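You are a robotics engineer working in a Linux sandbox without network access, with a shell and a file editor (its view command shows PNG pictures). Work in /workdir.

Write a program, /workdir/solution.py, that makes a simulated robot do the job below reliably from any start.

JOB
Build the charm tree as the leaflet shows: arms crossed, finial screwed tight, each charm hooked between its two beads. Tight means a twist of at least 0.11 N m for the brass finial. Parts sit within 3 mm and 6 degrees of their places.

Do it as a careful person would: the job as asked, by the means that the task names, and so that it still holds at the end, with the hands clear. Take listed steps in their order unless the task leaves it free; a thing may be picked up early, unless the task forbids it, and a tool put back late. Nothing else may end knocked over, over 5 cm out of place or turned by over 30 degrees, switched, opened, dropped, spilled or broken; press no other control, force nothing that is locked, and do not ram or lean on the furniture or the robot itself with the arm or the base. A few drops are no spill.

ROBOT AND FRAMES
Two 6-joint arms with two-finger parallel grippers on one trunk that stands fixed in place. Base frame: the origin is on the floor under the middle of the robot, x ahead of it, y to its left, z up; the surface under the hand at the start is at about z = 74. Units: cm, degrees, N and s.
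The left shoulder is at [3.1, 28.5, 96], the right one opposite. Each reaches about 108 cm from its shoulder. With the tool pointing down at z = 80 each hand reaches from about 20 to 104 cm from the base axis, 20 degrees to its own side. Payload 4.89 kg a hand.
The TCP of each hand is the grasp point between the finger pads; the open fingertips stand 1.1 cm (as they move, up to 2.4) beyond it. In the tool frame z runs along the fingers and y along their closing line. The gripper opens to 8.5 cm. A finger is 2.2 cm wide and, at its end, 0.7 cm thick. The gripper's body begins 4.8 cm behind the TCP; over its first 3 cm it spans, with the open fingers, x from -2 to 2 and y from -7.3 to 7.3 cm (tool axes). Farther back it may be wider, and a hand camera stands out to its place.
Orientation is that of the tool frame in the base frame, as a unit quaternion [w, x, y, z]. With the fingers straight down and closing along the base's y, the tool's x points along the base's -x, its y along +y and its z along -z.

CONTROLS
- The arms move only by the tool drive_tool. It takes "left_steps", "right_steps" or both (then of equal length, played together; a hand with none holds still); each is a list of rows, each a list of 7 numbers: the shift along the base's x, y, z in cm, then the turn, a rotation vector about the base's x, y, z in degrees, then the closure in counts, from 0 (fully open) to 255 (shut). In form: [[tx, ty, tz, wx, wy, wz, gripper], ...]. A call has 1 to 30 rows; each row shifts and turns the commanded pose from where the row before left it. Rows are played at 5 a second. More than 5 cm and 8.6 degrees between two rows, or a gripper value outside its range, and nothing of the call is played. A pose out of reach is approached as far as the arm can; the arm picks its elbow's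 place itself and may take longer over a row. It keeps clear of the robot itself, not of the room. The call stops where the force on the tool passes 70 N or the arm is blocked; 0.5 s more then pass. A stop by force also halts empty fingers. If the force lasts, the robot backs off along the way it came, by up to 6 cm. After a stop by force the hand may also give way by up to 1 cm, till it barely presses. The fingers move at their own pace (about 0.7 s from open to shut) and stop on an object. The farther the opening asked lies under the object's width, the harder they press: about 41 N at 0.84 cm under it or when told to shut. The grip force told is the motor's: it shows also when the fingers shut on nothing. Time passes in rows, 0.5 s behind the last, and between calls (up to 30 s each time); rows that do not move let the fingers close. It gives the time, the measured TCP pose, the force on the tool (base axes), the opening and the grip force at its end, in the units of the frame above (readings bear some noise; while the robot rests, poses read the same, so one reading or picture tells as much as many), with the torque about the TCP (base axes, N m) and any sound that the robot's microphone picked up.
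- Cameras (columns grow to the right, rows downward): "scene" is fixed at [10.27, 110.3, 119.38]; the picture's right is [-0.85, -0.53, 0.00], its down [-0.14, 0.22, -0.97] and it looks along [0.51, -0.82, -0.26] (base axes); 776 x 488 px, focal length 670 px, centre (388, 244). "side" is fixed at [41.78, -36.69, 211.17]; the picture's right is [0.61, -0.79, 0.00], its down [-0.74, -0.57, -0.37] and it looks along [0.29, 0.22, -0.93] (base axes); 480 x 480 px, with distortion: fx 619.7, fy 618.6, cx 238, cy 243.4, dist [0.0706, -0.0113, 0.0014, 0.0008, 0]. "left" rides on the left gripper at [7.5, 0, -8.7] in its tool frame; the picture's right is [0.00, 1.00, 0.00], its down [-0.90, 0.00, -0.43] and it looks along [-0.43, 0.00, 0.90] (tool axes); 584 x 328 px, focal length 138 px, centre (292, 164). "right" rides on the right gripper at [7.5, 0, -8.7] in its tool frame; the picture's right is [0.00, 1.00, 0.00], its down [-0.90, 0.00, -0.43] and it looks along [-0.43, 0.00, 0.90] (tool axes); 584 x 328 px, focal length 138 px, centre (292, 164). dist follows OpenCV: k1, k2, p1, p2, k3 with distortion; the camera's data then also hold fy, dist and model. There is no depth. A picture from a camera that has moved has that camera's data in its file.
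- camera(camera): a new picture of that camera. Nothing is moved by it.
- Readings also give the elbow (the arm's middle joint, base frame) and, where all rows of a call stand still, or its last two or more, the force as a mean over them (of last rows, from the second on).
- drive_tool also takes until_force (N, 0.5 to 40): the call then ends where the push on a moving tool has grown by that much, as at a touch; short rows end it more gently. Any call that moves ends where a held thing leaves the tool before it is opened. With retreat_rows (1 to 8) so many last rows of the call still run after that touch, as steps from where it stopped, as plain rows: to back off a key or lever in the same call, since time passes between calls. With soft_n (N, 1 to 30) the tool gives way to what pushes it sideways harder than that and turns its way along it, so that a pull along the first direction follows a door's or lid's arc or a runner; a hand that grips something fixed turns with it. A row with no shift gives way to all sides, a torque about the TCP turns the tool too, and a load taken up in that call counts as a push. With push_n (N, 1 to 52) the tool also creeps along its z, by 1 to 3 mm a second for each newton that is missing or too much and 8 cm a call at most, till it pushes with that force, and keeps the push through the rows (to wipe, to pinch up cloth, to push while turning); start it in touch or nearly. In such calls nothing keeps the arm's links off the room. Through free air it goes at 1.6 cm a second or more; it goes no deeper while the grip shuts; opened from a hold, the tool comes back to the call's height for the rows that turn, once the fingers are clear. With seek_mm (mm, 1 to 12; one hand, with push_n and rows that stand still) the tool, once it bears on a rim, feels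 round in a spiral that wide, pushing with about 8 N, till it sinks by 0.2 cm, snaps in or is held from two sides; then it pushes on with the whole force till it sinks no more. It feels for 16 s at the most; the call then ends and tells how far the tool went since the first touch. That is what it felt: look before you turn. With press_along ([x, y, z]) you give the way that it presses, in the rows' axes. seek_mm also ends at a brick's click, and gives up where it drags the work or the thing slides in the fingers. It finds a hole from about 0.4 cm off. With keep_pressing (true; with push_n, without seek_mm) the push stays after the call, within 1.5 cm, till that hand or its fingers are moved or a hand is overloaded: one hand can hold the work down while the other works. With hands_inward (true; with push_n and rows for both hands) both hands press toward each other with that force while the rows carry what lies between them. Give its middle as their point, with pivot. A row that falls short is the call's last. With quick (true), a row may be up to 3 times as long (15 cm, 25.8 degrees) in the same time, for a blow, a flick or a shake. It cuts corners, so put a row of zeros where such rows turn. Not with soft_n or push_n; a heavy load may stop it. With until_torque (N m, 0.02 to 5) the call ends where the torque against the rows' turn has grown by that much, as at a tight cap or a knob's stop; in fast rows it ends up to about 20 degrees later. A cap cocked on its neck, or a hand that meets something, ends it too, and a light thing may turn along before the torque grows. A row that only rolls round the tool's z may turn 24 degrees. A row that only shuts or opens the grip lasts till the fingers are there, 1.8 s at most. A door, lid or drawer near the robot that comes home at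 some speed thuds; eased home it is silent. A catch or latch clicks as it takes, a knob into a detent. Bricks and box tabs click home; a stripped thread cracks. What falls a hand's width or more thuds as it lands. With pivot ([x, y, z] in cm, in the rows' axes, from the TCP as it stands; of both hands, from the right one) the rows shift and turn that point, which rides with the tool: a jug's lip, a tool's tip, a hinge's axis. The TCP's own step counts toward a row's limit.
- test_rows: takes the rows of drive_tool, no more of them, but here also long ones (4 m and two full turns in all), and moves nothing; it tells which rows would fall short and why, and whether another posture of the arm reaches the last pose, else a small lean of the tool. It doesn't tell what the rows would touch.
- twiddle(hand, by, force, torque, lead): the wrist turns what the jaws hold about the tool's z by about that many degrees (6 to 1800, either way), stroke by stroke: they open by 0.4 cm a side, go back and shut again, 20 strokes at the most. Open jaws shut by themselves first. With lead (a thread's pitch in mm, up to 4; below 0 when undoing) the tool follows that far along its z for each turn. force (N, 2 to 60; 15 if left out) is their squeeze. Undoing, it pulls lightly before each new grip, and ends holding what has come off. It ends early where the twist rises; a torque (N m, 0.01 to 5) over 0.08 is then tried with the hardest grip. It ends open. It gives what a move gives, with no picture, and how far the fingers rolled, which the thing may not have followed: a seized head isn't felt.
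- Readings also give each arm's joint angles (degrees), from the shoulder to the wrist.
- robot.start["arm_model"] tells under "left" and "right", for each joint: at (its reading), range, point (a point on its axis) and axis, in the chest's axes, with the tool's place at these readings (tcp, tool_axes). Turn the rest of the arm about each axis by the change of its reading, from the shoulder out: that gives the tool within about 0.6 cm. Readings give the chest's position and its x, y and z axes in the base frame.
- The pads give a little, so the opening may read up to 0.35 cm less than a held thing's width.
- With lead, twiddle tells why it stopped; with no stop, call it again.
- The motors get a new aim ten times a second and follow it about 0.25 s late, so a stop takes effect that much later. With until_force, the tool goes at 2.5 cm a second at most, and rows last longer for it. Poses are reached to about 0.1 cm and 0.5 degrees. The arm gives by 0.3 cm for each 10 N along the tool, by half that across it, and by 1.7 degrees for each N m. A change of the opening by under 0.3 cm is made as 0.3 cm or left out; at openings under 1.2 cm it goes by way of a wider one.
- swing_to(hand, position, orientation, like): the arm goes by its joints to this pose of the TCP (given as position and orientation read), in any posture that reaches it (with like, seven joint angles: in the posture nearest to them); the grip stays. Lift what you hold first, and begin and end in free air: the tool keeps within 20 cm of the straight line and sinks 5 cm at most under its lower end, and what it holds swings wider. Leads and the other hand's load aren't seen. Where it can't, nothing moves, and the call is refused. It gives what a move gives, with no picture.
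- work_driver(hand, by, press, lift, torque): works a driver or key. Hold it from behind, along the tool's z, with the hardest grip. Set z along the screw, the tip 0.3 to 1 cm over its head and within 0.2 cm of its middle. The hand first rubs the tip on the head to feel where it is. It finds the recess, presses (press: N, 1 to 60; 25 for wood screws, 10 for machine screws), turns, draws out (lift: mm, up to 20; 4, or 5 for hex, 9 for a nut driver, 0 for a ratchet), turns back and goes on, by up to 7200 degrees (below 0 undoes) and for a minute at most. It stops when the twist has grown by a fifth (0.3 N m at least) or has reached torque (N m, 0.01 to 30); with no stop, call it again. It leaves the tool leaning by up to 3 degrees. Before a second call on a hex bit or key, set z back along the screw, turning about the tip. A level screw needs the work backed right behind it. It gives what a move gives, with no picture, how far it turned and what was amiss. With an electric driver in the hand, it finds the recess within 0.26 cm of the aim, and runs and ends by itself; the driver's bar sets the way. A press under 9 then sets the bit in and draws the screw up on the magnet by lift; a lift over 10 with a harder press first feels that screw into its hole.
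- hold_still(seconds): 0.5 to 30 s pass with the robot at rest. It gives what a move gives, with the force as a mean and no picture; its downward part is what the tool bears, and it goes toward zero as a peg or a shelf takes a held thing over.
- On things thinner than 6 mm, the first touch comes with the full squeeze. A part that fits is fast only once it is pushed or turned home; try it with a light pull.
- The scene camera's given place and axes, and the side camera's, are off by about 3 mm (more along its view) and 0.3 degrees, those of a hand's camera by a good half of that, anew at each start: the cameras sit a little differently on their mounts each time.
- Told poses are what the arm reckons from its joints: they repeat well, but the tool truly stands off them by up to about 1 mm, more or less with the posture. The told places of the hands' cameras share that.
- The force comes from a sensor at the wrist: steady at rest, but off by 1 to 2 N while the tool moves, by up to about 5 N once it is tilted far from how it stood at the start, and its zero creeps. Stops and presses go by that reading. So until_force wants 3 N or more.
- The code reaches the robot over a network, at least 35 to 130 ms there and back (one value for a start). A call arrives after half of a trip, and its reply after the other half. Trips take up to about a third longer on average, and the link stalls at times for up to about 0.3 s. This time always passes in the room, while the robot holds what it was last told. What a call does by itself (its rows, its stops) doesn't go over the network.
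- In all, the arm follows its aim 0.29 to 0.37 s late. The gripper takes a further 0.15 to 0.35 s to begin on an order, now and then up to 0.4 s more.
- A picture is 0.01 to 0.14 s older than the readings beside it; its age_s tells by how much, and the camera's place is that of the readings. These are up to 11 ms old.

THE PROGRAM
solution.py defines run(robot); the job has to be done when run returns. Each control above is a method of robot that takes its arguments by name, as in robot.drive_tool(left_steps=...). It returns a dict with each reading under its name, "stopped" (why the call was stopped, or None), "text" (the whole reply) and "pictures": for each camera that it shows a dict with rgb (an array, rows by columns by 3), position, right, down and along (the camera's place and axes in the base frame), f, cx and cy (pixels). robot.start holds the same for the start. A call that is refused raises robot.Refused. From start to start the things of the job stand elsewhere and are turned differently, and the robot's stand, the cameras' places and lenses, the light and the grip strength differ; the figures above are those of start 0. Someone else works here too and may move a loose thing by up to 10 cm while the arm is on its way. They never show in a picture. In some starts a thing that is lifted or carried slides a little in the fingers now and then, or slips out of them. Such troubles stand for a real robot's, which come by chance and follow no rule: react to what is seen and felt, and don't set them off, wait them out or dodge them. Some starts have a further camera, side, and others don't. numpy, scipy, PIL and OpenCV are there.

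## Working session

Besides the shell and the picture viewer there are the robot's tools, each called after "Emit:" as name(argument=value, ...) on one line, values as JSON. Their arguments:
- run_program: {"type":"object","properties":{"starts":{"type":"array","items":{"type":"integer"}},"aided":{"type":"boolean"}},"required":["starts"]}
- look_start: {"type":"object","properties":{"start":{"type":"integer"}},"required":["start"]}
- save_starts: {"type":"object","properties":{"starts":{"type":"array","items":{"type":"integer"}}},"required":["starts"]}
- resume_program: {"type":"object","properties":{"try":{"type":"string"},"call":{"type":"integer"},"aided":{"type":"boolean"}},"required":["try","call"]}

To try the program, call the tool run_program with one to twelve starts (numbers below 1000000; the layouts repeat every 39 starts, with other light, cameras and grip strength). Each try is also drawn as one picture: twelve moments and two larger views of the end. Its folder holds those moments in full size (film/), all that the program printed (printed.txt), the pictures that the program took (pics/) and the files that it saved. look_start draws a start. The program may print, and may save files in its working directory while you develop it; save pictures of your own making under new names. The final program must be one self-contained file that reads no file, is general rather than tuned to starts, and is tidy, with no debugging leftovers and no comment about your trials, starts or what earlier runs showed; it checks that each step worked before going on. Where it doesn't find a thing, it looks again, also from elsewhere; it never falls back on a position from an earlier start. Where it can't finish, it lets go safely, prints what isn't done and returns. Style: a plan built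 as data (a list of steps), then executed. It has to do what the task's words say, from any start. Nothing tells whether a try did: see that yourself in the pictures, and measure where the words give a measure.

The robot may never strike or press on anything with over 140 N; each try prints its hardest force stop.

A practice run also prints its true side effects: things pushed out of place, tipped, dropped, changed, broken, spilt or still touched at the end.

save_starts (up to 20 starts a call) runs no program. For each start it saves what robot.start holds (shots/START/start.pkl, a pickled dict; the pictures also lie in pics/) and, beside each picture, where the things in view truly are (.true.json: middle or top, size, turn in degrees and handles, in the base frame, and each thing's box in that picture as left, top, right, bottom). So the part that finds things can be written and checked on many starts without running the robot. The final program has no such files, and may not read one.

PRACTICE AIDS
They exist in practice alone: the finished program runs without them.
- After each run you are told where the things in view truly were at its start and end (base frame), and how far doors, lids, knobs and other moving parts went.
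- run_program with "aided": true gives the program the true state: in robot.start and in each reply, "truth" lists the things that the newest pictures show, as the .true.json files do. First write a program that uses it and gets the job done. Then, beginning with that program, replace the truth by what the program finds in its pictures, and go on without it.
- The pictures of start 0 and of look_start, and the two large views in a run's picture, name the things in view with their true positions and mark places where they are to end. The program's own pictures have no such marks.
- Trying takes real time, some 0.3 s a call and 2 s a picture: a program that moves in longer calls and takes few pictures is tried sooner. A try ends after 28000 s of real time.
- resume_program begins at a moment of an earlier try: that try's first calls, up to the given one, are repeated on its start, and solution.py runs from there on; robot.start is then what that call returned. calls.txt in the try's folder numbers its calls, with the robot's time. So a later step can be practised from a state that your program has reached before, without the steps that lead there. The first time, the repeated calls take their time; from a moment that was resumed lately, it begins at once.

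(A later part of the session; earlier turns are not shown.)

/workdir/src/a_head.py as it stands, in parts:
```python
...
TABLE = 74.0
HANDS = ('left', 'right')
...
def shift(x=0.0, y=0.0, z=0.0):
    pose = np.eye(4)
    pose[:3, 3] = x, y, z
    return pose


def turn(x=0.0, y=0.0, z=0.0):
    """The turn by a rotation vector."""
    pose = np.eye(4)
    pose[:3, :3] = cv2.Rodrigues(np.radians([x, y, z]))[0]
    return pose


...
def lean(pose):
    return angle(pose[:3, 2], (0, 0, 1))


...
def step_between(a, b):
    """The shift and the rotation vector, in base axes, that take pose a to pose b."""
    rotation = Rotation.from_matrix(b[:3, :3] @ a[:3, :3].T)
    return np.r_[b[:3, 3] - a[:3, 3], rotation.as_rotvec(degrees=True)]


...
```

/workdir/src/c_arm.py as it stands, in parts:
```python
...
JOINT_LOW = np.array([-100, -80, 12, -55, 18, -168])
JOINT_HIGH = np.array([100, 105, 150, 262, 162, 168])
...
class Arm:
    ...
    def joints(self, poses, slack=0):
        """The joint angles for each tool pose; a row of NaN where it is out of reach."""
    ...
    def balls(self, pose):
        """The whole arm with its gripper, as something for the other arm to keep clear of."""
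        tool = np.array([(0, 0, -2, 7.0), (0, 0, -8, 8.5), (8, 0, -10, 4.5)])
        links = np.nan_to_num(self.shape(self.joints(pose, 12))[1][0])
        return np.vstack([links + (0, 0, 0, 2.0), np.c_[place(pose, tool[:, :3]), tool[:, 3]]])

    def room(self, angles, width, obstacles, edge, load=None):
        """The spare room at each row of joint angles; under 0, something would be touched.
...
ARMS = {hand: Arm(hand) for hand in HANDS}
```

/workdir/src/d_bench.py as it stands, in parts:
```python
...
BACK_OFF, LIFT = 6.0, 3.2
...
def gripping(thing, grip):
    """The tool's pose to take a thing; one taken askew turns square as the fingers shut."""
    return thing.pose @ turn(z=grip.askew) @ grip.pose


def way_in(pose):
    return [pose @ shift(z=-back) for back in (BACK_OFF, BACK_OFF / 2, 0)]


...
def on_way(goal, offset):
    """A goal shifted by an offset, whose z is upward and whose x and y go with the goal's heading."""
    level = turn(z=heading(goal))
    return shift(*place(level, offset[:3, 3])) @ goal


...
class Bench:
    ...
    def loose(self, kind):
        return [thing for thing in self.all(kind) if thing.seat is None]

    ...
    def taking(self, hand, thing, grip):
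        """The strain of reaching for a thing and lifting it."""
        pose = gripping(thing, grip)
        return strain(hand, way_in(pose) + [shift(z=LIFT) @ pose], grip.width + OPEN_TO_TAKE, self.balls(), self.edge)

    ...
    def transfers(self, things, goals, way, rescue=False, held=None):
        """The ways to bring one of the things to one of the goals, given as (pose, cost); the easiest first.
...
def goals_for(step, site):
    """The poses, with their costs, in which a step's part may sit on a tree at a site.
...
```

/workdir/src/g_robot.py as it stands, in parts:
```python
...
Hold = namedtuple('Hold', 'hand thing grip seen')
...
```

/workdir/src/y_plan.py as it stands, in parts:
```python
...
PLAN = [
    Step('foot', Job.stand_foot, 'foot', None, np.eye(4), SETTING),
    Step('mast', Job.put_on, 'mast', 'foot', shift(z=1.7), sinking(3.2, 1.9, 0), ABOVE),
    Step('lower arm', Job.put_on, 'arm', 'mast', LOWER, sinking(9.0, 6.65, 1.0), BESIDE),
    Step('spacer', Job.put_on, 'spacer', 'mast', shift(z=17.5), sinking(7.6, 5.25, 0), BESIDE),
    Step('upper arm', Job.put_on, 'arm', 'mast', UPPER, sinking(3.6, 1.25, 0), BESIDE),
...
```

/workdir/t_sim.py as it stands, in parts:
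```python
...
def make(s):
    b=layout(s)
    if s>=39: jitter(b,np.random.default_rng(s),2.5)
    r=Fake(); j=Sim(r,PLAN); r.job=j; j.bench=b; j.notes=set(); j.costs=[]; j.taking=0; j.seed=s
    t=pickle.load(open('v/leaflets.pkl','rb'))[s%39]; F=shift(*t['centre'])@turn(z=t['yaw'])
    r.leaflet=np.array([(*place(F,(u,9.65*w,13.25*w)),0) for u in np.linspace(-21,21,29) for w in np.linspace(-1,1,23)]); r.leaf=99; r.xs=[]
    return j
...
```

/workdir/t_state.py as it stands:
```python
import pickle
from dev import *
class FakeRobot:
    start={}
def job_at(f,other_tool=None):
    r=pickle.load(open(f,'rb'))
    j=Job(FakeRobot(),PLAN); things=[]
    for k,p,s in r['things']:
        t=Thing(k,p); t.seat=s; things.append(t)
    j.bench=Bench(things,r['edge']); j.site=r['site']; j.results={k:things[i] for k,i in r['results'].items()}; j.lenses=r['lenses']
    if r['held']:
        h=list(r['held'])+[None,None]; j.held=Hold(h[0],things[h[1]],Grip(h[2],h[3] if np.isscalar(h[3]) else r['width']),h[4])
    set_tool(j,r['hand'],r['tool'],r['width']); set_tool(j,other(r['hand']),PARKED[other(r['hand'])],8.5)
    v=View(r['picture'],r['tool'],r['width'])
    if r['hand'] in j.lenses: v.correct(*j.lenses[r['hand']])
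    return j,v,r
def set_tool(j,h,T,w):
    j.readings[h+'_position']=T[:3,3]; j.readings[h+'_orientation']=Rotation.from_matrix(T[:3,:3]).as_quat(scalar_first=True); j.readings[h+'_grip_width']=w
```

Emit:
run_program(starts=[3003,3005,3006,3009,3012,3013,3020,3023,3030,3031,3035,3036])

```text
start 3003: the program ran to its end; ended at 956 s after 356 calls; force stops 0; side effects: none; picture: runs/025_start3003/film.png
truly, at the start (base frame, cm): round black foot middle [82.2, -1.1, 75.8], turned -90.0 degrees; red mast middle [87.4, 13.2, 85.8], turned -62.0 degrees; beaded arm middle [69.3, 27.1, 74.7], turned -95.0 degrees; beaded arm middle [84.3, 32.4, 74.7], turned -104.0 degrees; red spacer middle [78.8, 12.2, 76.0], turned 34.0 degrees; yellow pouch charm middle [78.1, -14.2, 79.9], turned -83.0 degrees; yellow pouch charm middle [72.1, -23.0, 79.9], turned -83.0 degrees; red ball charm middle [64.2, -15.8, 79.9], turned -83.0 degrees; red ball charm middle [85.1, -13.3, 79.9], turned -83.0 degrees; green pouch charm middle [79.1, -22.1, 79.9], turned -83.0 degrees; green pouch charm middle [71.2, -15.0, 79.9], turned -83.0 degrees; blue ball charm middle [65.2, -23.8, 79.9], turned -83.0 degrees; blue ball charm middle [86.0, -21.3, 79.9], turned -83.0 degrees; brass finial middle [103.8, 29.1, 75.7], turned -91.0 degrees; charm block middle [75.1, -18.6, 75.5], turned -83.0 degrees; mast block middle [87.4, 13.2, 75.3], turned -62.0 degrees
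truly, at the end (base frame, cm): round black foot middle [70.9, 0.0, 75.8], turned -45.0 degrees; red mast middle [70.9, 0.0, 86.8], turned -44.0 degrees; beaded arm middle [70.9, 0.0, 96.2], turned -135.0 degrees; beaded arm middle [70.9, 0.0, 90.8], turned -45.0 degrees; red spacer middle [70.9, 0.0, 93.5], turned 17.0 degrees; yellow pouch charm middle [75.0, -4.0, 85.9], turned 46.0 degrees; yellow pouch charm middle [67.0, 4.0, 85.9], turned 45.0 degrees; red ball charm middle [79.0, -7.8, 85.9], turned 46.0 degrees; red ball charm middle [63.1, 7.9, 85.9], turned 46.0 degrees; green pouch charm middle [75.0, 3.8, 91.3], turned -45.0 degrees; green pouch charm middle [67.1, -4.0, 91.3], turned -45.0 degrees; blue ball charm middle [63.0, -8.1, 91.3], turned -45.0 degrees; blue ball charm middle [78.7, 7.6, 91.3], turned -44.0 degrees; brass finial middle [70.9, 0.0, 98.6], turned 121.0 degrees
upper arm: the arm has slipped out
The charm tree is built.

start 3005: the program ran to its end; ended at 943 s after 358 calls; force stops 0; side effects: none; picture: runs/025_start3005/film.png
truly, at the start (base frame, cm): round black foot middle [79.0, -2.8, 75.8], turned -82.0 degrees; red mast middle [92.1, 13.5, 85.8], turned -113.0 degrees; beaded arm middle [67.8, 21.5, 74.7], turned 90.0 degrees; beaded arm middle [75.1, 26.6, 74.7], turned -87.0 degrees; red spacer middle [83.1, 20.0, 76.0], turned 144.0 degrees; yellow pouch charm middle [78.6, -18.7, 79.9], turned -98.0 degrees; yellow pouch charm middle [70.5, -25.6, 79.9], turned -98.0 degrees; red ball charm middle [64.7, -16.8, 79.9], turned -98.0 degrees; red ball charm middle [85.5, -19.6, 79.9], turned -98.0 degrees; green pouch charm middle [77.5, -26.6, 79.9], turned -98.0 degrees; green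 pouch charm middle [71.6, -17.7, 79.9], turned -98.0 degrees; blue ball charm middle [63.6, -24.7, 79.9], turned -98.0 degrees; blue ball charm middle [84.4, -27.5, 79.9], turned -98.0 degrees; brass finial middle [87.3, 27.4, 75.7], turned -84.0 degrees; mast block middle [92.1, 13.5, 75.3], turned -113.0 degrees; charm block middle [74.5, -22.2, 75.5], turned -98.0 degrees
truly, at the end (base frame, cm): round black foot middle [76.0, -1.5, 75.8], turned -45.0 degrees; red mast middle [76.0, -1.5, 86.8], turned -135.0 degrees; beaded arm middle [76.0, -1.6, 90.8], turned 135.0 degrees; beaded arm middle [76.0, -1.5, 96.2], turned -136.0 degrees; red spacer middle [76.0, -1.5, 93.5], turned 127.0 degrees; yellow pouch charm middle [72.1, 2.6, 85.9], turned 45.0 degrees; yellow pouch charm middle [80.1, -5.4, 85.9], turned 45.0 degrees; red ball charm middle [84.1, -9.5, 85.9], turned -135.0 degrees; red ball charm middle [68.2, 6.5, 85.9], turned 45.0 degrees; green pouch charm middle [80.1, 2.3, 91.3], turned -45.0 degrees; green pouch charm middle [72.1, -5.6, 91.3], turned -45.0 degrees; blue ball charm middle [84.1, 6.2, 91.3], turned -45.0 degrees; blue ball charm middle [68.1, -9.5, 91.3], turned -46.0 degrees; brass finial middle [76.0, -1.5, 98.6], turned -147.0 degrees
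upper arm: the arm has slipped out
The charm tree is built.

start 3006: the program ran to its end; ended at 814 s after 312 calls; force stops 0; side effects: none; picture: runs/025_start3006/film.png
truly, at the start (base frame, cm): round black foot middle [81.6, -0.8, 75.8], turned -124.0 degrees; red mast middle [104.3, 12.6, 85.8], turned -81.0 degrees; beaded arm middle [82.3, 29.6, 74.7], turned -83.0 degrees; beaded arm middle [72.7, 31.1, 74.7], turned -92.0 degrees; red spacer middle [102.1, 22.6, 76.0], turned 174.0 degrees; yellow pouch charm middle [83.7, -17.4, 79.9], turned -94.0 degrees; yellow pouch charm middle [76.2, -24.9, 79.9], turned -94.0 degrees; red ball charm middle [69.7, -16.5, 79.9], turned -94.0 degrees; red ball charm middle [90.7, -17.9, 79.9], turned -94.0 degrees; green pouch charm middle [83.2, -25.4, 79.9], turned -94.0 degrees; green pouch charm middle [76.7, -16.9, 79.9], turned -94.0 degrees; blue ball charm middle [69.2, -24.5, 79.9], turned -94.0 degrees; blue ball charm middle [90.2, -25.9, 79.9], turned -94.0 degrees; brass finial middle [93.5, 28.6, 75.7], turned -95.0 degrees; charm block middle [80.0, -21.2, 75.5], turned -94.0 degrees
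truly, at the end (base frame, cm): round black foot middle [75.5, 0.0, 75.8], turned -135.0 degrees; red mast middle [75.5, 0.0, 86.8], turned -136.0 degrees; beaded arm middle [75.5, 0.1, 90.8], turned -46.0 degrees; beaded arm middle [75.5, 0.1, 96.2], turned -136.0 degrees; red spacer middle [75.4, 0.1, 93.5], turned 67.0 degrees; yellow pouch charm middle [79.5, -3.9, 85.9], turned 44.0 degrees; yellow pouch charm middle [71.6, 4.0, 85.9], turned 45.0 degrees; red ball charm middle [67.8, 8.1, 85.9], turned 45.0 degrees; red ball charm middle [83.6, -7.9, 85.9], turned 44.0 degrees; green pouch charm middle [79.7, 3.9, 91.3], turned -46.0 degrees; green pouch charm middle [71.6, -4.0, 91.3], turned -46.0 degrees; blue ball charm middle [67.5, -7.8, 91.3], turned -46.0 degrees; blue ball charm middle [83.7, 7.7, 91.3], turned -46.0 degrees; brass finial middle [75.5, 0.0, 98.6], turned -148.0 degrees
The charm tree is built.

start 3009: the program ran to its end; ended at 1128 s after 438 calls; force stops 0; side effects: none; picture: runs/025_start3009/film.png
truly, at the start (base frame, cm): round black foot middle [77.7, 11.8, 75.8], turned -82.0 degrees; red mast middle [98.9, 23.5, 85.8], turned -112.0 degrees; beaded arm middle [80.8, 47.1, 74.7], turned -87.0 degrees; beaded arm middle [67.7, 38.8, 74.7], turned -77.0 degrees; red spacer middle [108.3, 38.6, 76.0], turned 30.0 degrees; yellow pouch charm middle [81.4, -4.9, 79.9], turned -60.0 degrees; yellow pouch charm middle [79.4, -15.3, 79.9], turned -60.0 degrees; red ball charm middle [69.3, -11.9, 79.9], turned -60.0 degrees; red ball charm middle [87.4, -1.3, 79.9], turned -60.0 degrees; green pouch charm middle [85.4, -11.8, 79.9], turned -60.0 degrees; green pouch charm middle [75.3, -8.4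, 79.9], turned -60.0 degrees; blue ball charm middle [73.4, -18.8, 79.9], turned -60.0 degrees; blue ball charm middle [91.5, -8.2, 79.9], turned -60.0 degrees; brass finial middle [88.2, 35.2, 75.7], turned -66.0 degrees; charm block middle [80.4, -10.1, 75.5], turned -60.0 degrees
truly, at the end (base frame, cm): round black foot middle [71.4, 12.0, 75.8], turned -90.0 degrees; red mast middle [71.4, 12.0, 86.8], turned -90.0 degrees; beaded arm middle [71.4, 12.0, 90.8], turned -90.0 degrees; beaded arm middle [71.4, 12.0, 96.2], turned 179.0 degrees; red spacer middle [71.4, 11.9, 93.5], turned -92.0 degrees; yellow pouch charm middle [71.5, 6.5, 85.9], turned 0.0 degrees; yellow pouch charm middle [71.6, 17.6, 85.9], turned 0.0 degrees; red ball charm middle [71.3, 23.4, 85.9], turned 0.0 degrees; red ball charm middle [71.5, 0.7, 85.9], turned 0.0 degrees; green pouch charm middle [65.7, 11.9, 91.3], turned -91.0 degrees; green pouch charm middle [77.0, 11.8, 91.3], turned -90.0 degrees; blue ball charm middle [82.4, 12.0, 91.3], turned -90.0 degrees; blue ball charm middle [60.1, 11.9, 91.3], turned -90.0 degrees; brass finial middle [71.4, 12.0, 98.6], turned -117.0 degrees
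lower arm: the arm has slipped out
first yellow charm: the yellow charm cannot be brought to its place as it is held
first yellow charm: the yellow charm cannot be brought to its place as it is held
The charm tree is built.

start 3012: the program ran to its end; ended at 846 s after 311 calls; force stops 0; side effects: none; picture: runs/025_start3012/film.png
truly, at the start (base frame, cm): round black foot middle [90.9, 10.8, 75.8], turned -7.0 degrees; red mast middle [93.3, 29.4, 85.8], turned -119.0 degrees; beaded arm middle [74.5, 32.1, 74.7], turned -92.0 degrees; beaded arm middle [83.2, 37.2, 74.7], turned -84.0 degrees; red spacer middle [73.6, 8.5, 76.0], turned -49.0 degrees; yellow pouch charm middle [84.0, -6.8, 79.9], turned -97.0 degrees; yellow pouch charm middle [76.0, -13.9, 79.9], turned -97.0 degrees; red ball charm middle [70.1, -5.0, 79.9], turned -97.0 degrees; red ball charm middle [90.9, -7.8, 79.9], turned -97.0 degrees; green pouch charm middle [83.0, -14.8, 79.9], turned -97.0 degrees; green pouch charm middle [77.1, -5.9, 79.9], turned -97.0 degrees; blue ball charm middle [69.1, -13.0, 79.9], turned -97.0 degrees; blue ball charm middle [89.9, -15.7, 79.9], turned -97.0 degrees; brass finial middle [104.3, 45.0, 75.7], turned -107.0 degrees; charm block middle [80.0, -10.4, 75.5], turned -97.0 degrees; mast block middle [93.3, 29.4, 75.3], turned -119.0 degrees
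truly, at the end (base frame, cm): round black foot middle [83.3, 13.5, 75.8], turned 0.0 degrees; red mast middle [83.3, 13.5, 86.8], turned -89.0 degrees; beaded arm middle [83.3, 13.5, 96.2], turned -180.0 degrees; beaded arm middle [83.3, 13.5, 90.8], turned -89.0 degrees; red spacer middle [83.3, 13.5, 93.5], turned -50.0 degrees; yellow pouch charm middle [83.4, 7.9, 85.9], turned 1.0 degrees; yellow pouch charm middle [83.2, 19.4, 85.9], turned -179.0 degrees; red ball charm middle [83.3, 24.6, 85.9], turned 1.0 degrees; red ball charm middle [83.6, 2.2, 85.9], turned 1.0 degrees; green pouch charm middle [77.8, 13.3, 91.3], turned -89.0 degrees; green pouch charm middle [88.9, 13.4, 91.3], turned -90.0 degrees; blue ball charm middle [94.3, 13.4, 91.3], turned -90.0 degrees; blue ball charm middle [72.1, 13.2, 91.3], turned -89.0 degrees; brass finial middle [83.3, 13.5, 98.6], turned 110.0 degrees
The charm tree is built.

start 3013: the program ran to its end; ended at 950 s after 347 calls; force stops 0; side effects: none; picture: runs/025_start3013/film.png
truly, at the start (base frame, cm): round black foot middle [86.2, -1.9, 75.8], turned 123.0 degrees; red mast middle [103.6, 7.3, 85.8], turned -87.0 degrees; beaded arm middle [75.8, 24.1, 74.7], turned -86.0 degrees; beaded arm middle [81.9, 26.4, 74.7], turned -93.0 degrees; red spacer middle [95.7, 35.7, 76.0], turned 35.0 degrees; yellow pouch charm middle [90.1, -22.9, 79.9], turned -73.0 degrees; yellow pouch charm middle [85.7, -32.6, 79.9], turned -73.0 degrees; red ball charm middle [76.7, -27.0, 79.9], turned -73.0 degrees; red ball charm middle [96.8, -20.9, 79.9], turned -73.0 degrees; green pouch charm middle [92.4, -30.6, 79.9], turned -73.0 degrees; green pouch charm middle [83.4, -25.0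, 79.9], turned -73.0 degrees; blue ball charm middle [79.0, -34.7, 79.9], turned -73.0 degrees; blue ball charm middle [99.1, -28.5, 79.9], turned -73.0 degrees; brass finial middle [96.2, 24.3, 75.7], turned -72.0 degrees
truly, at the end (base frame, cm): round black foot middle [78.0, -6.0, 75.8], turned 90.0 degrees; red mast middle [78.0, -6.0, 86.8], turned -89.0 degrees; beaded arm middle [78.0, -5.9, 90.8], turned 90.0 degrees; beaded arm middle [78.0, -6.0, 96.2], turned 0.0 degrees; red spacer middle [78.0, -6.0, 93.5], turned -25.0 degrees; yellow pouch charm middle [77.9, -11.6, 85.9], turned 0.0 degrees; yellow pouch charm middle [77.8, -0.3, 85.9], turned 0.0 degrees; red ball charm middle [78.0, 5.2, 85.9], turned 1.0 degrees; red ball charm middle [78.0, -17.1, 85.9], turned 1.0 degrees; green pouch charm middle [83.5, -6.1, 91.3], turned -90.0 degrees; green pouch charm middle [72.3, -6.1, 91.3], turned -90.0 degrees; blue ball charm middle [66.6, -6.1, 91.3], turned -90.0 degrees; blue ball charm middle [89.0, -6.1, 91.3], turned -90.0 degrees; brass finial middle [78.0, -6.0, 98.6], turned -147.0 degrees
lower arm: the arm is not where it should be
The charm tree is built.

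start 3020: the program ran to its end; ended at 900 s after 349 calls; force stops 0; side effects: none; picture: runs/025_start3020/film.png
truly, at the start (base frame, cm): round black foot middle [74.2, -1.6, 75.8], turned 145.0 degrees; red mast middle [100.2, 24.8, 85.8], turned -71.0 degrees; beaded arm middle [68.3, 26.1, 74.7], turned -95.0 degrees; beaded arm middle [76.8, 24.7, 74.7], turned -98.0 degrees; red spacer middle [88.3, 29.4, 76.0], turned 50.0 degrees; yellow pouch charm middle [81.6, -19.8, 79.9], turned -97.0 degrees; yellow pouch charm middle [73.7, -26.9, 79.9], turned -97.0 degrees; red ball charm middle [67.7, -18.1, 79.9], turned -97.0 degrees; red ball charm middle [88.5, -20.6, 79.9], turned -97.0 degrees; green pouch charm middle [80.6, -27.7, 79.9], turned -97.0 degrees; green pouch charm middle [74.6, -18.9, 79.9], turned -97.0 degrees; blue ball charm middle [66.7, -26.1, 79.9], turned -97.0 degrees; blue ball charm middle [87.6, -28.5, 79.9], turned -97.0 degrees; brass finial middle [86.9, 21.7, 75.7], turned -74.0 degrees; charm block middle [77.6, -23.3, 75.5], turned -97.0 degrees
truly, at the end (base frame, cm): round black foot middle [75.6, 0.0, 75.8], turned 135.0 degrees; red mast middle [75.6, 0.0, 86.8], turned -135.0 degrees; beaded arm middle [75.5, 0.0, 96.2], turned -135.0 degrees; beaded arm middle [75.6, 0.0, 90.8], turned -45.0 degrees; red spacer middle [75.5, 0.0, 93.5], turned 21.0 degrees; yellow pouch charm middle [79.7, -4.1, 85.9], turned 45.0 degrees; yellow pouch charm middle [71.7, 4.1, 85.9], turned 44.0 degrees; red ball charm middle [67.8, 8.0, 85.9], turned 44.0 degrees; red ball charm middle [83.3, -8.0, 85.9], turned 44.0 degrees; green pouch charm middle [79.6, 3.8, 91.3], turned -46.0 degrees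; green pouch charm middle [71.6, -4.1, 91.3], turned -45.0 degrees; blue ball charm middle [83.6, 7.7, 91.3], turned -46.0 degrees; blue ball charm middle [67.7, -8.0, 91.3], turned -45.0 degrees; brass finial middle [75.6, 0.0, 98.6], turned -128.0 degrees
lower arm: the arm has slipped out
The charm tree is built.

start 3023: the program ran to its end; ended at 844 s after 314 calls; force stops 0; side effects: none; picture: runs/025_start3023/film.png
truly, at the start (base frame, cm): round black foot middle [81.4, -1.8, 75.8], turned 36.0 degrees; red mast middle [91.4, 15.5, 85.8], turned -98.0 degrees; beaded arm middle [67.9, 30.5, 74.7], turned 87.0 degrees; beaded arm middle [75.2, 28.1, 74.7], turned -101.0 degrees; red spacer middle [95.0, 35.8, 76.0], turned 19.0 degrees; yellow pouch charm middle [83.2, -24.7, 79.9], turned -106.0 degrees; yellow pouch charm middle [74.3, -30.5, 79.9], turned -106.0 degrees; red ball charm middle [69.7, -20.9, 79.9], turned -106.0 degrees; red ball charm middle [89.9, -26.6, 79.9], turned -106.0 degrees; green pouch charm middle [81.0, -32.4, 79.9], turned -106.0 degrees; green pouch charm middle [76.5, -22.8, 79.9], turned -106.0 degrees; blue ball charm middle [67.6, -28.6, 79.9], turned -106.0 degrees; blue ball charm middle [87.8, -34.3, 79.9], turned -106.0 degrees; brass finial middle [89.1, 26.9, 75.7], turned -75.0 degrees; charm block middle [78.7, -27.6, 75.5], turned -106.0 degrees
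truly, at the end (base frame, cm): round black foot middle [75.6, 0.0, 75.8], turned 45.0 degrees; red mast middle [75.6, 0.0, 86.8], turned -136.0 degrees; beaded arm middle [75.6, 0.0, 96.2], turned 43.0 degrees; beaded arm middle [75.6, 0.0, 90.8], turned -46.0 degrees; red spacer middle [75.5, 0.0, 93.5], turned -17.0 degrees; yellow pouch charm middle [79.4, -4.2, 85.9], turned 43.0 degrees; yellow pouch charm middle [71.7, 4.0, 85.9], turned 44.0 degrees; red ball charm middle [68.0, 8.2, 85.9], turned 44.0 degrees; red ball charm middle [83.3, -8.3, 85.9], turned 43.0 degrees; green pouch charm middle [71.6, -4.0, 91.3], turned -47.0 degrees; green pouch charm middle [79.8, 3.7, 91.3], turned -47.0 degrees; blue ball charm middle [67.4, -7.8, 91.3], turned -48.0 degrees; blue ball charm middle [83.7, 7.5, 91.3], turned -47.0 degrees; brass finial middle [75.6, 0.0, 98.6], turned -130.0 degrees
The charm tree is built.

start 3030: the program ran to its end; ended at 1318 s after 511 calls; force stops 0; side effects: none; picture: runs/025_start3030/film.png
truly, at the start (base frame, cm): round black foot middle [84.4, 4.0, 75.8], turned 96.0 degrees; red mast middle [93.2, 24.0, 85.8], turned -61.0 degrees; beaded arm middle [69.1, 34.2, 74.7], turned 87.0 degrees; beaded arm middle [75.3, 26.4, 74.7], turned -96.0 degrees; red spacer middle [66.7, 10.3, 76.0], turned -33.0 degrees; yellow pouch charm middle [78.7, -12.4, 79.9], turned -84.0 degrees; yellow pouch charm middle [72.6, -21.1, 79.9], turned -84.0 degrees; red ball charm middle [64.7, -13.9, 79.9], turned -84.0 degrees; red ball charm middle [85.6, -11.6, 79.9], turned -84.0 degrees; green pouch charm middle [79.5, -20.3, 79.9], turned -84.0 degrees; green pouch charm middle [71.7, -13.1, 79.9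], turned -84.0 degrees; blue ball charm middle [65.6, -21.8, 79.9], turned -84.0 degrees; blue ball charm middle [86.5, -19.6, 79.9], turned -84.0 degrees; brass finial middle [84.6, 27.8, 75.7], turned -117.0 degrees; charm block middle [75.6, -16.7, 75.5], turned -84.0 degrees
truly, at the end (base frame, cm): round black foot middle [79.7, 3.0, 75.8], turned 90.0 degrees; red mast middle [79.7, 3.0, 86.8], turned -90.0 degrees; beaded arm middle [79.7, 3.0, 96.2], turned 0.0 degrees; beaded arm middle [79.7, 3.0, 90.8], turned -90.0 degrees; red spacer middle [79.7, 3.0, 93.5], turned -33.0 degrees; yellow pouch charm middle [79.5, -2.8, 85.9], turned 0.0 degrees; yellow pouch charm middle [79.7, 8.7, 85.9], turned -1.0 degrees; red ball charm middle [79.9, 14.4, 85.9], turned 0.0 degrees; red ball charm middle [79.9, -8.4, 85.9], turned 0.0 degrees; green pouch charm middle [74.0, 2.9, 91.3], turned -90.0 degrees; green pouch charm middle [85.2, 2.9, 91.3], turned -90.0 degrees; blue ball charm middle [90.7, 2.9, 91.3], turned -91.0 degrees; blue ball charm middle [68.4, 2.9, 91.3], turned -91.0 degrees; brass finial middle [79.7, 3.0, 98.6], turned -67.0 degrees
foot: the foot has slipped out
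finial: the finial has slipped out
first yellow charm: the yellow charm cannot be brought to its place as it is held
first yellow charm: the yellow charm is not where it should be
The charm tree is built.

start 3031: the program ran to its end; ended at 899 s after 337 calls; force stops 0; side effects: none; picture: runs/025_start3031/film.png
truly, at the start (base frame, cm): round black foot middle [86.0, 2.4, 75.8], turned 16.0 degrees; red mast middle [90.4, 31.6, 85.8], turned -107.0 degrees; beaded arm middle [73.1, 35.7, 74.7], turned -88.0 degrees; beaded arm middle [79.6, 29.0, 74.7], turned -89.0 degrees; red spacer middle [71.4, 6.4, 76.0], turned 133.0 degrees; yellow pouch charm middle [85.9, -15.9, 79.9], turned -106.0 degrees; yellow pouch charm middle [76.9, -21.7, 79.9], turned -106.0 degrees; red ball charm middle [72.4, -12.0, 79.9], turned -106.0 degrees; red ball charm middle [92.6, -17.9, 79.9], turned -106.0 degrees; green pouch charm middle [83.7, -23.6, 79.9], turned -106.0 degrees; green pouch charm middle [79.2, -14.0, 79.9], turned -106.0 degrees; blue ball charm middle [70.2, -19.7, 79.9], turned -106.0 degrees; blue ball charm middle [90.4, -25.5, 79.9], turned -106.0 degrees; brass finial middle [98.3, 33.5, 75.7], turned -85.0 degrees; charm block middle [81.4, -18.8, 75.5], turned -106.0 degrees
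truly, at the end (base frame, cm): round black foot middle [76.0, 3.1, 75.8], turned 46.0 degrees; red mast middle [76.0, 3.1, 86.8], turned -135.0 degrees; beaded arm middle [76.0, 3.2, 96.2], turned -135.0 degrees; beaded arm middle [75.9, 3.1, 90.8], turned -45.0 degrees; red spacer middle [75.9, 3.2, 93.5], turned 135.0 degrees; yellow pouch charm middle [80.0, -0.7, 85.9], turned 45.0 degrees; yellow pouch charm middle [72.1, 7.2, 85.9], turned 45.0 degrees; red ball charm middle [68.1, 11.2, 85.9], turned 45.0 degrees; red ball charm middle [84.1, -4.8, 85.9], turned -135.0 degrees; green pouch charm middle [72.0, -1.0, 91.3], turned -46.0 degrees; green pouch charm middle [80.1, 7.0, 91.3], turned -45.0 degrees; blue ball charm middle [84.0, 10.9, 91.3], turned -44.0 degrees; blue ball charm middle [68.1, -5.0, 91.3], turned -45.0 degrees; brass finial middle [76.0, 3.1, 98.6], turned -157.0 degrees
The charm tree is built.

start 3035: the program ran to its end; ended at 901 s after 358 calls; force stops 0; side effects: none; picture: runs/025_start3035/film.png
truly, at the start (base frame, cm): round black foot middle [90.5, 10.1, 75.8], turned -174.0 degrees; red mast middle [82.6, 24.4, 85.8], turned -97.0 degrees; beaded arm middle [67.5, 28.2, 74.7], turned -96.0 degrees; beaded arm middle [73.8, 25.6, 74.7], turned -89.0 degrees; red spacer middle [93.7, 31.4, 76.0], turned -17.0 degrees; yellow pouch charm middle [82.7, -14.9, 79.9], turned -123.0 degrees; yellow pouch charm middle [72.4, -17.8, 79.9], turned -123.0 degrees; red ball charm middle [70.9, -7.3, 79.9], turned -123.0 degrees; red ball charm middle [88.5, -18.7, 79.9], turned -123.0 degrees; green pouch charm middle [78.3, -21.6, 79.9], turned -123.0 degrees; green pouch charm middle [76.8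, -11.1, 79.9], turned -123.0 degrees; blue ball charm middle [66.6, -14.0, 79.9], turned -123.0 degrees; blue ball charm middle [84.2, -25.4, 79.9], turned -123.0 degrees; brass finial middle [86.4, 37.0, 75.7], turned -178.0 degrees; charm block middle [77.5, -16.3, 75.5], turned -123.0 degrees; mast block middle [82.6, 24.4, 75.3], turned -97.0 degrees
truly, at the end (base frame, cm): round black foot middle [70.8, 4.5, 75.8], turned 135.0 degrees; red mast middle [70.8, 4.5, 86.8], turned -135.0 degrees; beaded arm middle [70.8, 4.6, 96.2], turned -136.0 degrees; beaded arm middle [70.8, 4.5, 90.8], turned -45.0 degrees; red spacer middle [70.8, 4.5, 93.5], turned -52.0 degrees; yellow pouch charm middle [74.8, 0.7, 85.9], turned 45.0 degrees; yellow pouch charm middle [66.8, 8.4, 85.9], turned 45.0 degrees; red ball charm middle [78.7, -3.3, 85.9], turned 45.0 degrees; red ball charm middle [62.9, 12.4, 85.9], turned 45.0 degrees; green pouch charm middle [74.8, 8.3, 91.3], turned -45.0 degrees; green pouch charm middle [66.8, 0.6, 91.3], turned -46.0 degrees; blue ball charm middle [78.8, 12.3, 91.3], turned -46.0 degrees; blue ball charm middle [62.6, -3.2, 91.3], turned -46.0 degrees; brass finial middle [70.8, 4.5, 98.6], turned 137.0 degrees
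finial: the finial has slipped out
The charm tree is built.

start 3036: the program ran to its end; ended at 876 s after 325 calls; force stops 0; side effects: none; picture: runs/025_start3036/film.png
truly, at the start (base frame, cm): round black foot middle [76.8, 4.0, 75.8], turned 70.0 degrees; red mast middle [103.1, 16.9, 85.8], turned -105.0 degrees; beaded arm middle [70.1, 34.2, 74.7], turned -86.0 degrees; beaded arm middle [84.7, 29.5, 74.7], turned -70.0 degrees; red spacer middle [93.5, 34.5, 76.0], turned -78.0 degrees; yellow pouch charm middle [77.7, -16.4, 79.9], turned -60.0 degrees; yellow pouch charm middle [75.7, -26.8, 79.9], turned -60.0 degrees; red ball charm middle [65.6, -23.4, 79.9], turned -60.0 degrees; red ball charm middle [83.8, -12.9, 79.9], turned -60.0 degrees; green pouch charm middle [81.7, -23.3, 79.9], turned -60.0 degrees; green pouch charm middle [71.7, -19.9, 79.9], turned -60.0 degrees; blue ball charm middle [69.6, -30.3, 79.9], turned -60.0 degrees; blue ball charm middle [87.8, -19.8, 79.9], turned -60.0 degrees; brass finial middle [98.3, 26.4, 75.7], turned -13.0 degrees; charm block middle [76.7, -21.6, 75.5], turned -60.0 degrees
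truly, at the end (base frame, cm): round black foot middle [75.4, 4.5, 75.8], turned 45.0 degrees; red mast middle [75.4, 4.5, 86.8], turned -135.0 degrees; beaded arm middle [75.5, 4.5, 96.2], turned -135.0 degrees; beaded arm middle [75.5, 4.5, 90.8], turned -45.0 degrees; red spacer middle [75.5, 4.5, 93.5], turned -107.0 degrees; yellow pouch charm middle [71.5, 8.6, 85.9], turned 45.0 degrees; yellow pouch charm middle [79.4, 0.5, 85.9], turned 46.0 degrees; red ball charm middle [83.4, -3.3, 85.9], turned 45.0 degrees; red ball charm middle [67.7, 12.4, 85.9], turned 45.0 degrees; green pouch charm middle [79.5, 8.3, 91.3], turned -45.0 degrees; green pouch charm middle [71.6, 0.4, 91.3], turned -45.0 degrees; blue ball charm middle [67.6, -3.5, 91.3], turned -45.0 degrees; blue ball charm middle [83.5, 12.2, 91.3], turned -45.0 degrees; brass finial middle [75.4, 4.5, 98.6], turned -126.0 degrees
The charm tree is built.
```

```bash
cd /workdir; cat > t_marg.py <<'E'
# how often does a small slide / turn in the fingers spoil the chosen charm transfer?
from t_sim import *
def trial(s,xyw,n=12):
    j=make(s); b=j.bench; site=shift(xyw[0],xyw[1],TABLE)@turn(z=xyw[2]); rng=np.random.default_rng(s); out=[]
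    for step in PLAN:
        if not step.kind: continue
        goals=goals_for(step,site)
        if 'charm' not in step.kind:
            t=b.loose(step.kind)[0]; t.pose,t.seat=site@step.seat,step.seat; continue
        tr=next(b.transfers(b.loose(step.kind),goals,step.way),None)
        if tr is None: out.append('none'); continue
        flips=fails=0
        for k in range(n):
            T=gripping(tr.thing,tr.grip); old=tr.thing.pose; T=shift(z=LIFT)@T
            P=shift(z=LIFT-rng.uniform(0,.8)*(k%2))@old
            pivot=T@shift(z=1.4); P=pivot@turn(y=rng.normal(0,1.5 if k%2 else .4))@inv(pivot)@P
            tr.thing.pose=P; held=Hold(tr.hand,tr.thing,tr.grip._replace(pose=inv(P)@T),None)
            S=shift(*rng.normal(0,.1,2))@site@turn(z=rng.normal(0,.7))
            r=next(b.transfers([tr.thing],goals_for(step,S),step.way,False,held),None)
            tr.thing.pose=old
            if r is None: fails+=1
            elif abs(step_between(r.goal,S@step.seat)[5])>90: flips+=1
        out.append('%.1f/%d/%d'%(tr.cost,flips,fails)); tr.thing.pose,tr.thing.seat=tr.goal,step.seat
    print(s,xyw,' '.join(out),flush=True)
if __name__=='__main__':
  for s,xyw in [(2,(76,-1.5,-45)),(2,(67.9,-3,-90)),(6,(71.4,12,-90)),(6,(67.9,9,0)),(9,(83.3,13.5,-90)),(27,(79.7,3,-90)),(28,(76,3.1,-45)),(3,(75.5,0,-45)),(3,(72.4,0,-45))]: trial(s,xyw)
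E
OMP_NUM_THREADS=1 timeout 550 python3 t_marg.py; sed -n 60,83p src/b_parts.py
```

```text
2 (76, -1.5, -45) 2.3/0/0 2.0/0/0 2.2/0/0 1.5/0/0 1.9/0/0 1.4/0/0 1.8/0/1 1.5/0/2
2 (67.9, -3, -90) 2.1/0/0 1.8/0/0 2.2/0/0 2.4/0/0 1.5/0/0 1.4/0/0 1.5/0/1 1.5/0/1
6 (71.4, 12, -90) 6.1/11/0 1.7/0/0 1.8/0/1 1.9/0/1 1.5/0/0 1.4/0/0 2.3/0/0 1.9/0/0
6 (67.9, 9, 0) 2.6/0/0 2.5/0/0 1.9/0/1 2.4/0/0 1.5/0/0 1.5/0/0 1.8/0/0 1.4/0/0
9 (83.3, 13.5, -90) 5.9/10/0 2.3/0/1 2.0/1/0 1.7/0/0 1.6/0/1 2.3/0/0 2.1/0/1 1.9/0/0
27 (79.7, 3, -90) 6.2/10/0 3.4/0/0 1.5/0/0 1.5/0/2 1.6/0/0 1.5/0/0 2.1/0/0 1.4/0/0
28 (76, 3.1, -45) 2.3/0/0 1.9/0/0 1.7/0/1 6.6/12/0 1.8/0/0 1.4/0/0 1.8/0/0 1.6/0/1
3 (75.5, 0, -45) 2.3/0/0 1.9/0/0 1.9/0/0 1.8/0/0 1.8/0/0 1.3/0/0 2.0/0/0 1.6/0/1
3 (72.4, 0, -45) 2.3/0/0 2.1/0/0 1.7/0/0 1.9/0/0 1.5/0/0 1.3/0/0 1.8/0/1 1.4/0/1
    """Balls (x, y, z, radius) in a row, which stand for a shape when room is checked."""
    count = int(np.ceil(norm(np.subtract(end, start)) / (spacing or 1.2 * radius))) + 1
    return np.c_[np.linspace(start, end, count), np.full(count, radius)]


def ring(reach, height, radius, count):
    around = (np.arange(count) + 0.5) * 2 * np.pi / count
    return np.c_[reach * np.cos(around), reach * np.sin(around), np.full(count, height), np.full(count, radius)]


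def slab(x, y, height):
    r = height / 2
    return np.vstack([chain((u, r - y, r), (u, y - r, r), r, 2.2) for u in np.linspace(r - x, x - r, int(x) - 1)])


def grips_at(height, width, yaws, tilts, inset, ideal=0, cost=0):
    """Grips on a part's axis, tilted about the closing line; a tilt over 0 brings the camera low.

    The middle of the fingertips lies inset beyond the point of the axis at the given height.
    """
    return [Grip(shift(z=height) @ turn(z=yaw) @ turn(y=-tilt) @ DOWN @ shift(z=inset - FINGERTIP), width,
                 cost + abs(abs(tilt) - ideal) / 30) for yaw, tilt in product(yaws, tilts)]
```

```bash
cd /workdir && cat > t_marg2.py <<'E'
from t_sim import *
def trial(s,xyw,name):
    j=make(s); b=j.bench; site=shift(xyw[0],xyw[1],TABLE)@turn(z=xyw[2]); print('==',s,xyw,name)
    for step in PLAN:
        if not step.kind: continue
        if step.name!=name:
            t=b.loose(step.kind)[0]; t.pose,t.seat=site@step.seat,step.seat; continue
        goal=site@step.seat; thing=b.loose(step.kind)[0]
        for hand in HANDS:
            for k,grip in enumerate(thing.model.grips):
                course=[on_way(goal,o) for o in step.way]; poses=[p@grip.pose for p in course]; poses=poses[:-1]+way_in(poses[-1])
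                a=ARMS[hand].joints(poses,25)
                if np.isnan(a).any(): continue
                others=b.balls([thing])
                r1=ARMS[hand].room(a[:4],grip.width,others,b.edge); r2=ARMS[hand].room(a[4:],grip.width+1.2,np.vstack([others,thing.balls(course[-1])]),b.edge)
                m=np.minimum(a-JOINT_LOW,JOINT_HIGH-a).min(0)
                if min(r1.min(),r2.min())>-0.5: print(hand,k,'tilt %.0f'%(180-lean(grip.pose)),'room',np.round(r1,2).tolist(),np.round(r2,2).tolist(),'margin',m.round(0),'take',[round(b.taking(hand,t,grip),1) for t in b.loose(step.kind)])
        break
trial(6,(71.4,12,-90),'first yellow charm'); trial(27,(79.7,3,-90),'first yellow charm'); trial(28,(76,3.1,-45),'second red charm'); trial(2,(76,-1.5,-45),'second red charm')
E
OMP_NUM_THREADS=1 timeout 550 python3 t_marg2.py
```

```text
== 6 (71.4, 12, -90) first yellow charm
left 1 tilt 0 room [1.91, 0.45, 0.3, 0.33] [2.3, 1.65, -0.3] margin [ 90.  73.  63. 148.  72.  87.] take [np.float64(0.5), inf]
left 2 tilt 10 room [0.88, 0.47, 0.32, 0.33] [0.97, 0.72, -0.48] margin [ 86.  71.  60. 152.  62.  64.] take [np.float64(0.0), inf]
left 3 tilt 10 room [1.91, 0.46, 0.31, 0.34] [3.8, 1.77, 0.6] margin [ 94.  74.  59. 146.  62.  83.] take [inf, inf]
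left 4 tilt 10 room [1.91, 0.46, 0.31, 0.34] [3.8, 1.77, -0.02] margin [ 94.  74.  59. 146.  62.  72.] take [inf, inf]
left 7 tilt 20 room [1.93, 0.51, 0.37, 0.36] [4.1, 1.64, 0.6] margin [ 98.  75.  57. 144.  52.  78.] take [inf, inf]
left 8 tilt 20 room [1.93, 0.51, 0.37, 0.36] [4.1, 1.64, 0.6] margin [ 98.  75.  57. 144.  52.  76.] take [inf, inf]
left 11 tilt 30 room [1.93, 0.51, 0.35, 0.35] [3.69, 1.48, 0.6] margin [ 96.  75.  54. 143.  42.  73.] take [inf, inf]
left 12 tilt 30 room [1.93, 0.51, 0.35, 0.35] [3.69, 1.48, 0.6] margin [ 96.  75.  54. 143.  42.  80.] take [inf, inf]
right 2 tilt 10 room [0.88, 0.47, 0.32, 0.33] [0.97, 0.72, -0.48] margin [ 67.  48.  23. 150.  63. 109.] take [np.float64(0.0), np.float64(0.0)]
== 27 (79.7, 3, -90) first yellow charm
left 1 tilt 0 room [1.91, 0.45, 0.3, 0.33] [2.3, 1.65, -0.3] margin [ 84.  57.  36. 150.  72.  93.] take [inf, inf]
left 2 tilt 10 room [0.88, 0.47, 0.32, 0.33] [0.97, 0.72, -0.48] margin [ 81.  54.  27. 142.  62.  59.] take [inf, np.float64(0.2)]
left 3 tilt 10 room [1.91, 0.46, 0.31, 0.34] [3.8, 1.77, 0.6] margin [ 88.  60.  43. 153.  62.  89.] take [inf, inf]
left 4 tilt 10 room [1.91, 0.46, 0.31, 0.34] [3.8, 1.77, -0.02] margin [ 88.  60.  43. 153.  62.  65.] take [inf, inf]
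left 7 tilt 20 room [1.93, 0.51, 0.37, 0.36] [4.1, 1.64, 0.6] margin [ 91.  61.  50. 149.  52.  85.] take [inf, inf]
left 8 tilt 20 room [1.93, 0.51, 0.37, 0.36] [4.1, 1.64, 0.6] margin [ 91.  61.  50. 149.  52.  68.] take [inf, inf]
left 11 tilt 30 room [1.93, 0.51, 0.35, 0.35] [3.69, 1.48, 0.6] margin [ 94.  62.  55. 146.  42.  82.] take [inf, inf]
left 12 tilt 30 room [1.93, 0.51, 0.35, 0.35] [3.69, 1.48, 0.6] margin [ 94.  62.  55. 146.  42.  71.] take [inf, inf]
right 2 tilt 10 room [0.88, 0.47, 0.32, 0.33] [0.97, 0.72, -0.48] margin [ 76.  45.  15. 144.  63. 101.] take [inf, np.float64(0.0)]
== 28 (76, 3.1, -45) second red charm
left 4 tilt 10 room [1.91, 0.45, 0.3, 0.33] [4.36, 1.77, 0.6] margin [ 76.  46.  20. 153.  68.   9.] take [inf]
left 8 tilt 20 room [1.92, 0.49, 0.34, 0.36] [2.78, 1.27, 0.6] margin [ 77.  52.  39. 139.  64.   9.] take [inf]
right 0 tilt 0 room [1.91, 0.45, 0.3, 0.33] [4.37, 1.65, 0.6] margin [ 83.  46.  13. 139.  72.  48.] take [inf]
right 1 tilt 0 room [1.91, 0.45, 0.3, 0.33] [4.37, 1.65, -0.13] margin [ 83.  46.  13. 139.  72. 106.] take [inf]
right 4 tilt 10 room [1.91, 0.45, 0.3, 0.33] [4.36, 1.77, 0.6] margin [ 80.  50.  24. 149.  63.  51.] take [inf]
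right 8 tilt 20 room [1.92, 0.49, 0.34, 0.36] [2.78, 1.27, 0.6] margin [ 77.  51.  31. 150.  53.  52.] take [inf]
== 2 (76, -1.5, -45) second red charm
left 4 tilt 10 room [1.91, 0.45, 0.3, 0.33] [4.36, 1.77, 0.6] margin [ 73.  38.   5. 146.  68.   6.] take [inf]
left 8 tilt 20 room [1.92, 0.49, 0.34, 0.36] [2.78, 1.27, 0.6] margin [ 74.  48.  30. 143.  65.   6.] take [inf]
right 0 tilt 0 room [1.91, 0.45, 0.3, 0.33] [4.37, 1.65, 0.6] margin [ 86.  51.  23. 144.  72.  45.] take [np.float64(0.0)]
right 1 tilt 0 room [1.91, 0.45, 0.3, 0.33] [4.37, 1.65, -0.13] margin [ 86.  51.  23. 144.  72. 109.] take [np.float64(0.9)]
right 2 tilt 10 room [1.91, 0.46, 0.31, 0.33] [4.48, 1.8, 0.6] margin [ 89.  45.   9. 131.  64.  42.] take [np.float64(0.0)]
right 4 tilt 10 room [1.91, 0.45, 0.3, 0.33] [4.36, 1.77, 0.6] margin [ 83.  53.  32. 153.  63.  47.] take [np.float64(0.3)]
right 5 tilt 10 room [1.91, 0.46, 0.31, 0.33] [4.48, 1.8, 0.6] margin [ 89.  45.   9. 131.  64. 112.] take [np.float64(0.8)]
right 8 tilt 20 room [1.92, 0.49, 0.34, 0.36] [2.78, 1.27, 0.6] margin [ 80.  55.  39. 146.  54.  49.] take [inf]
```

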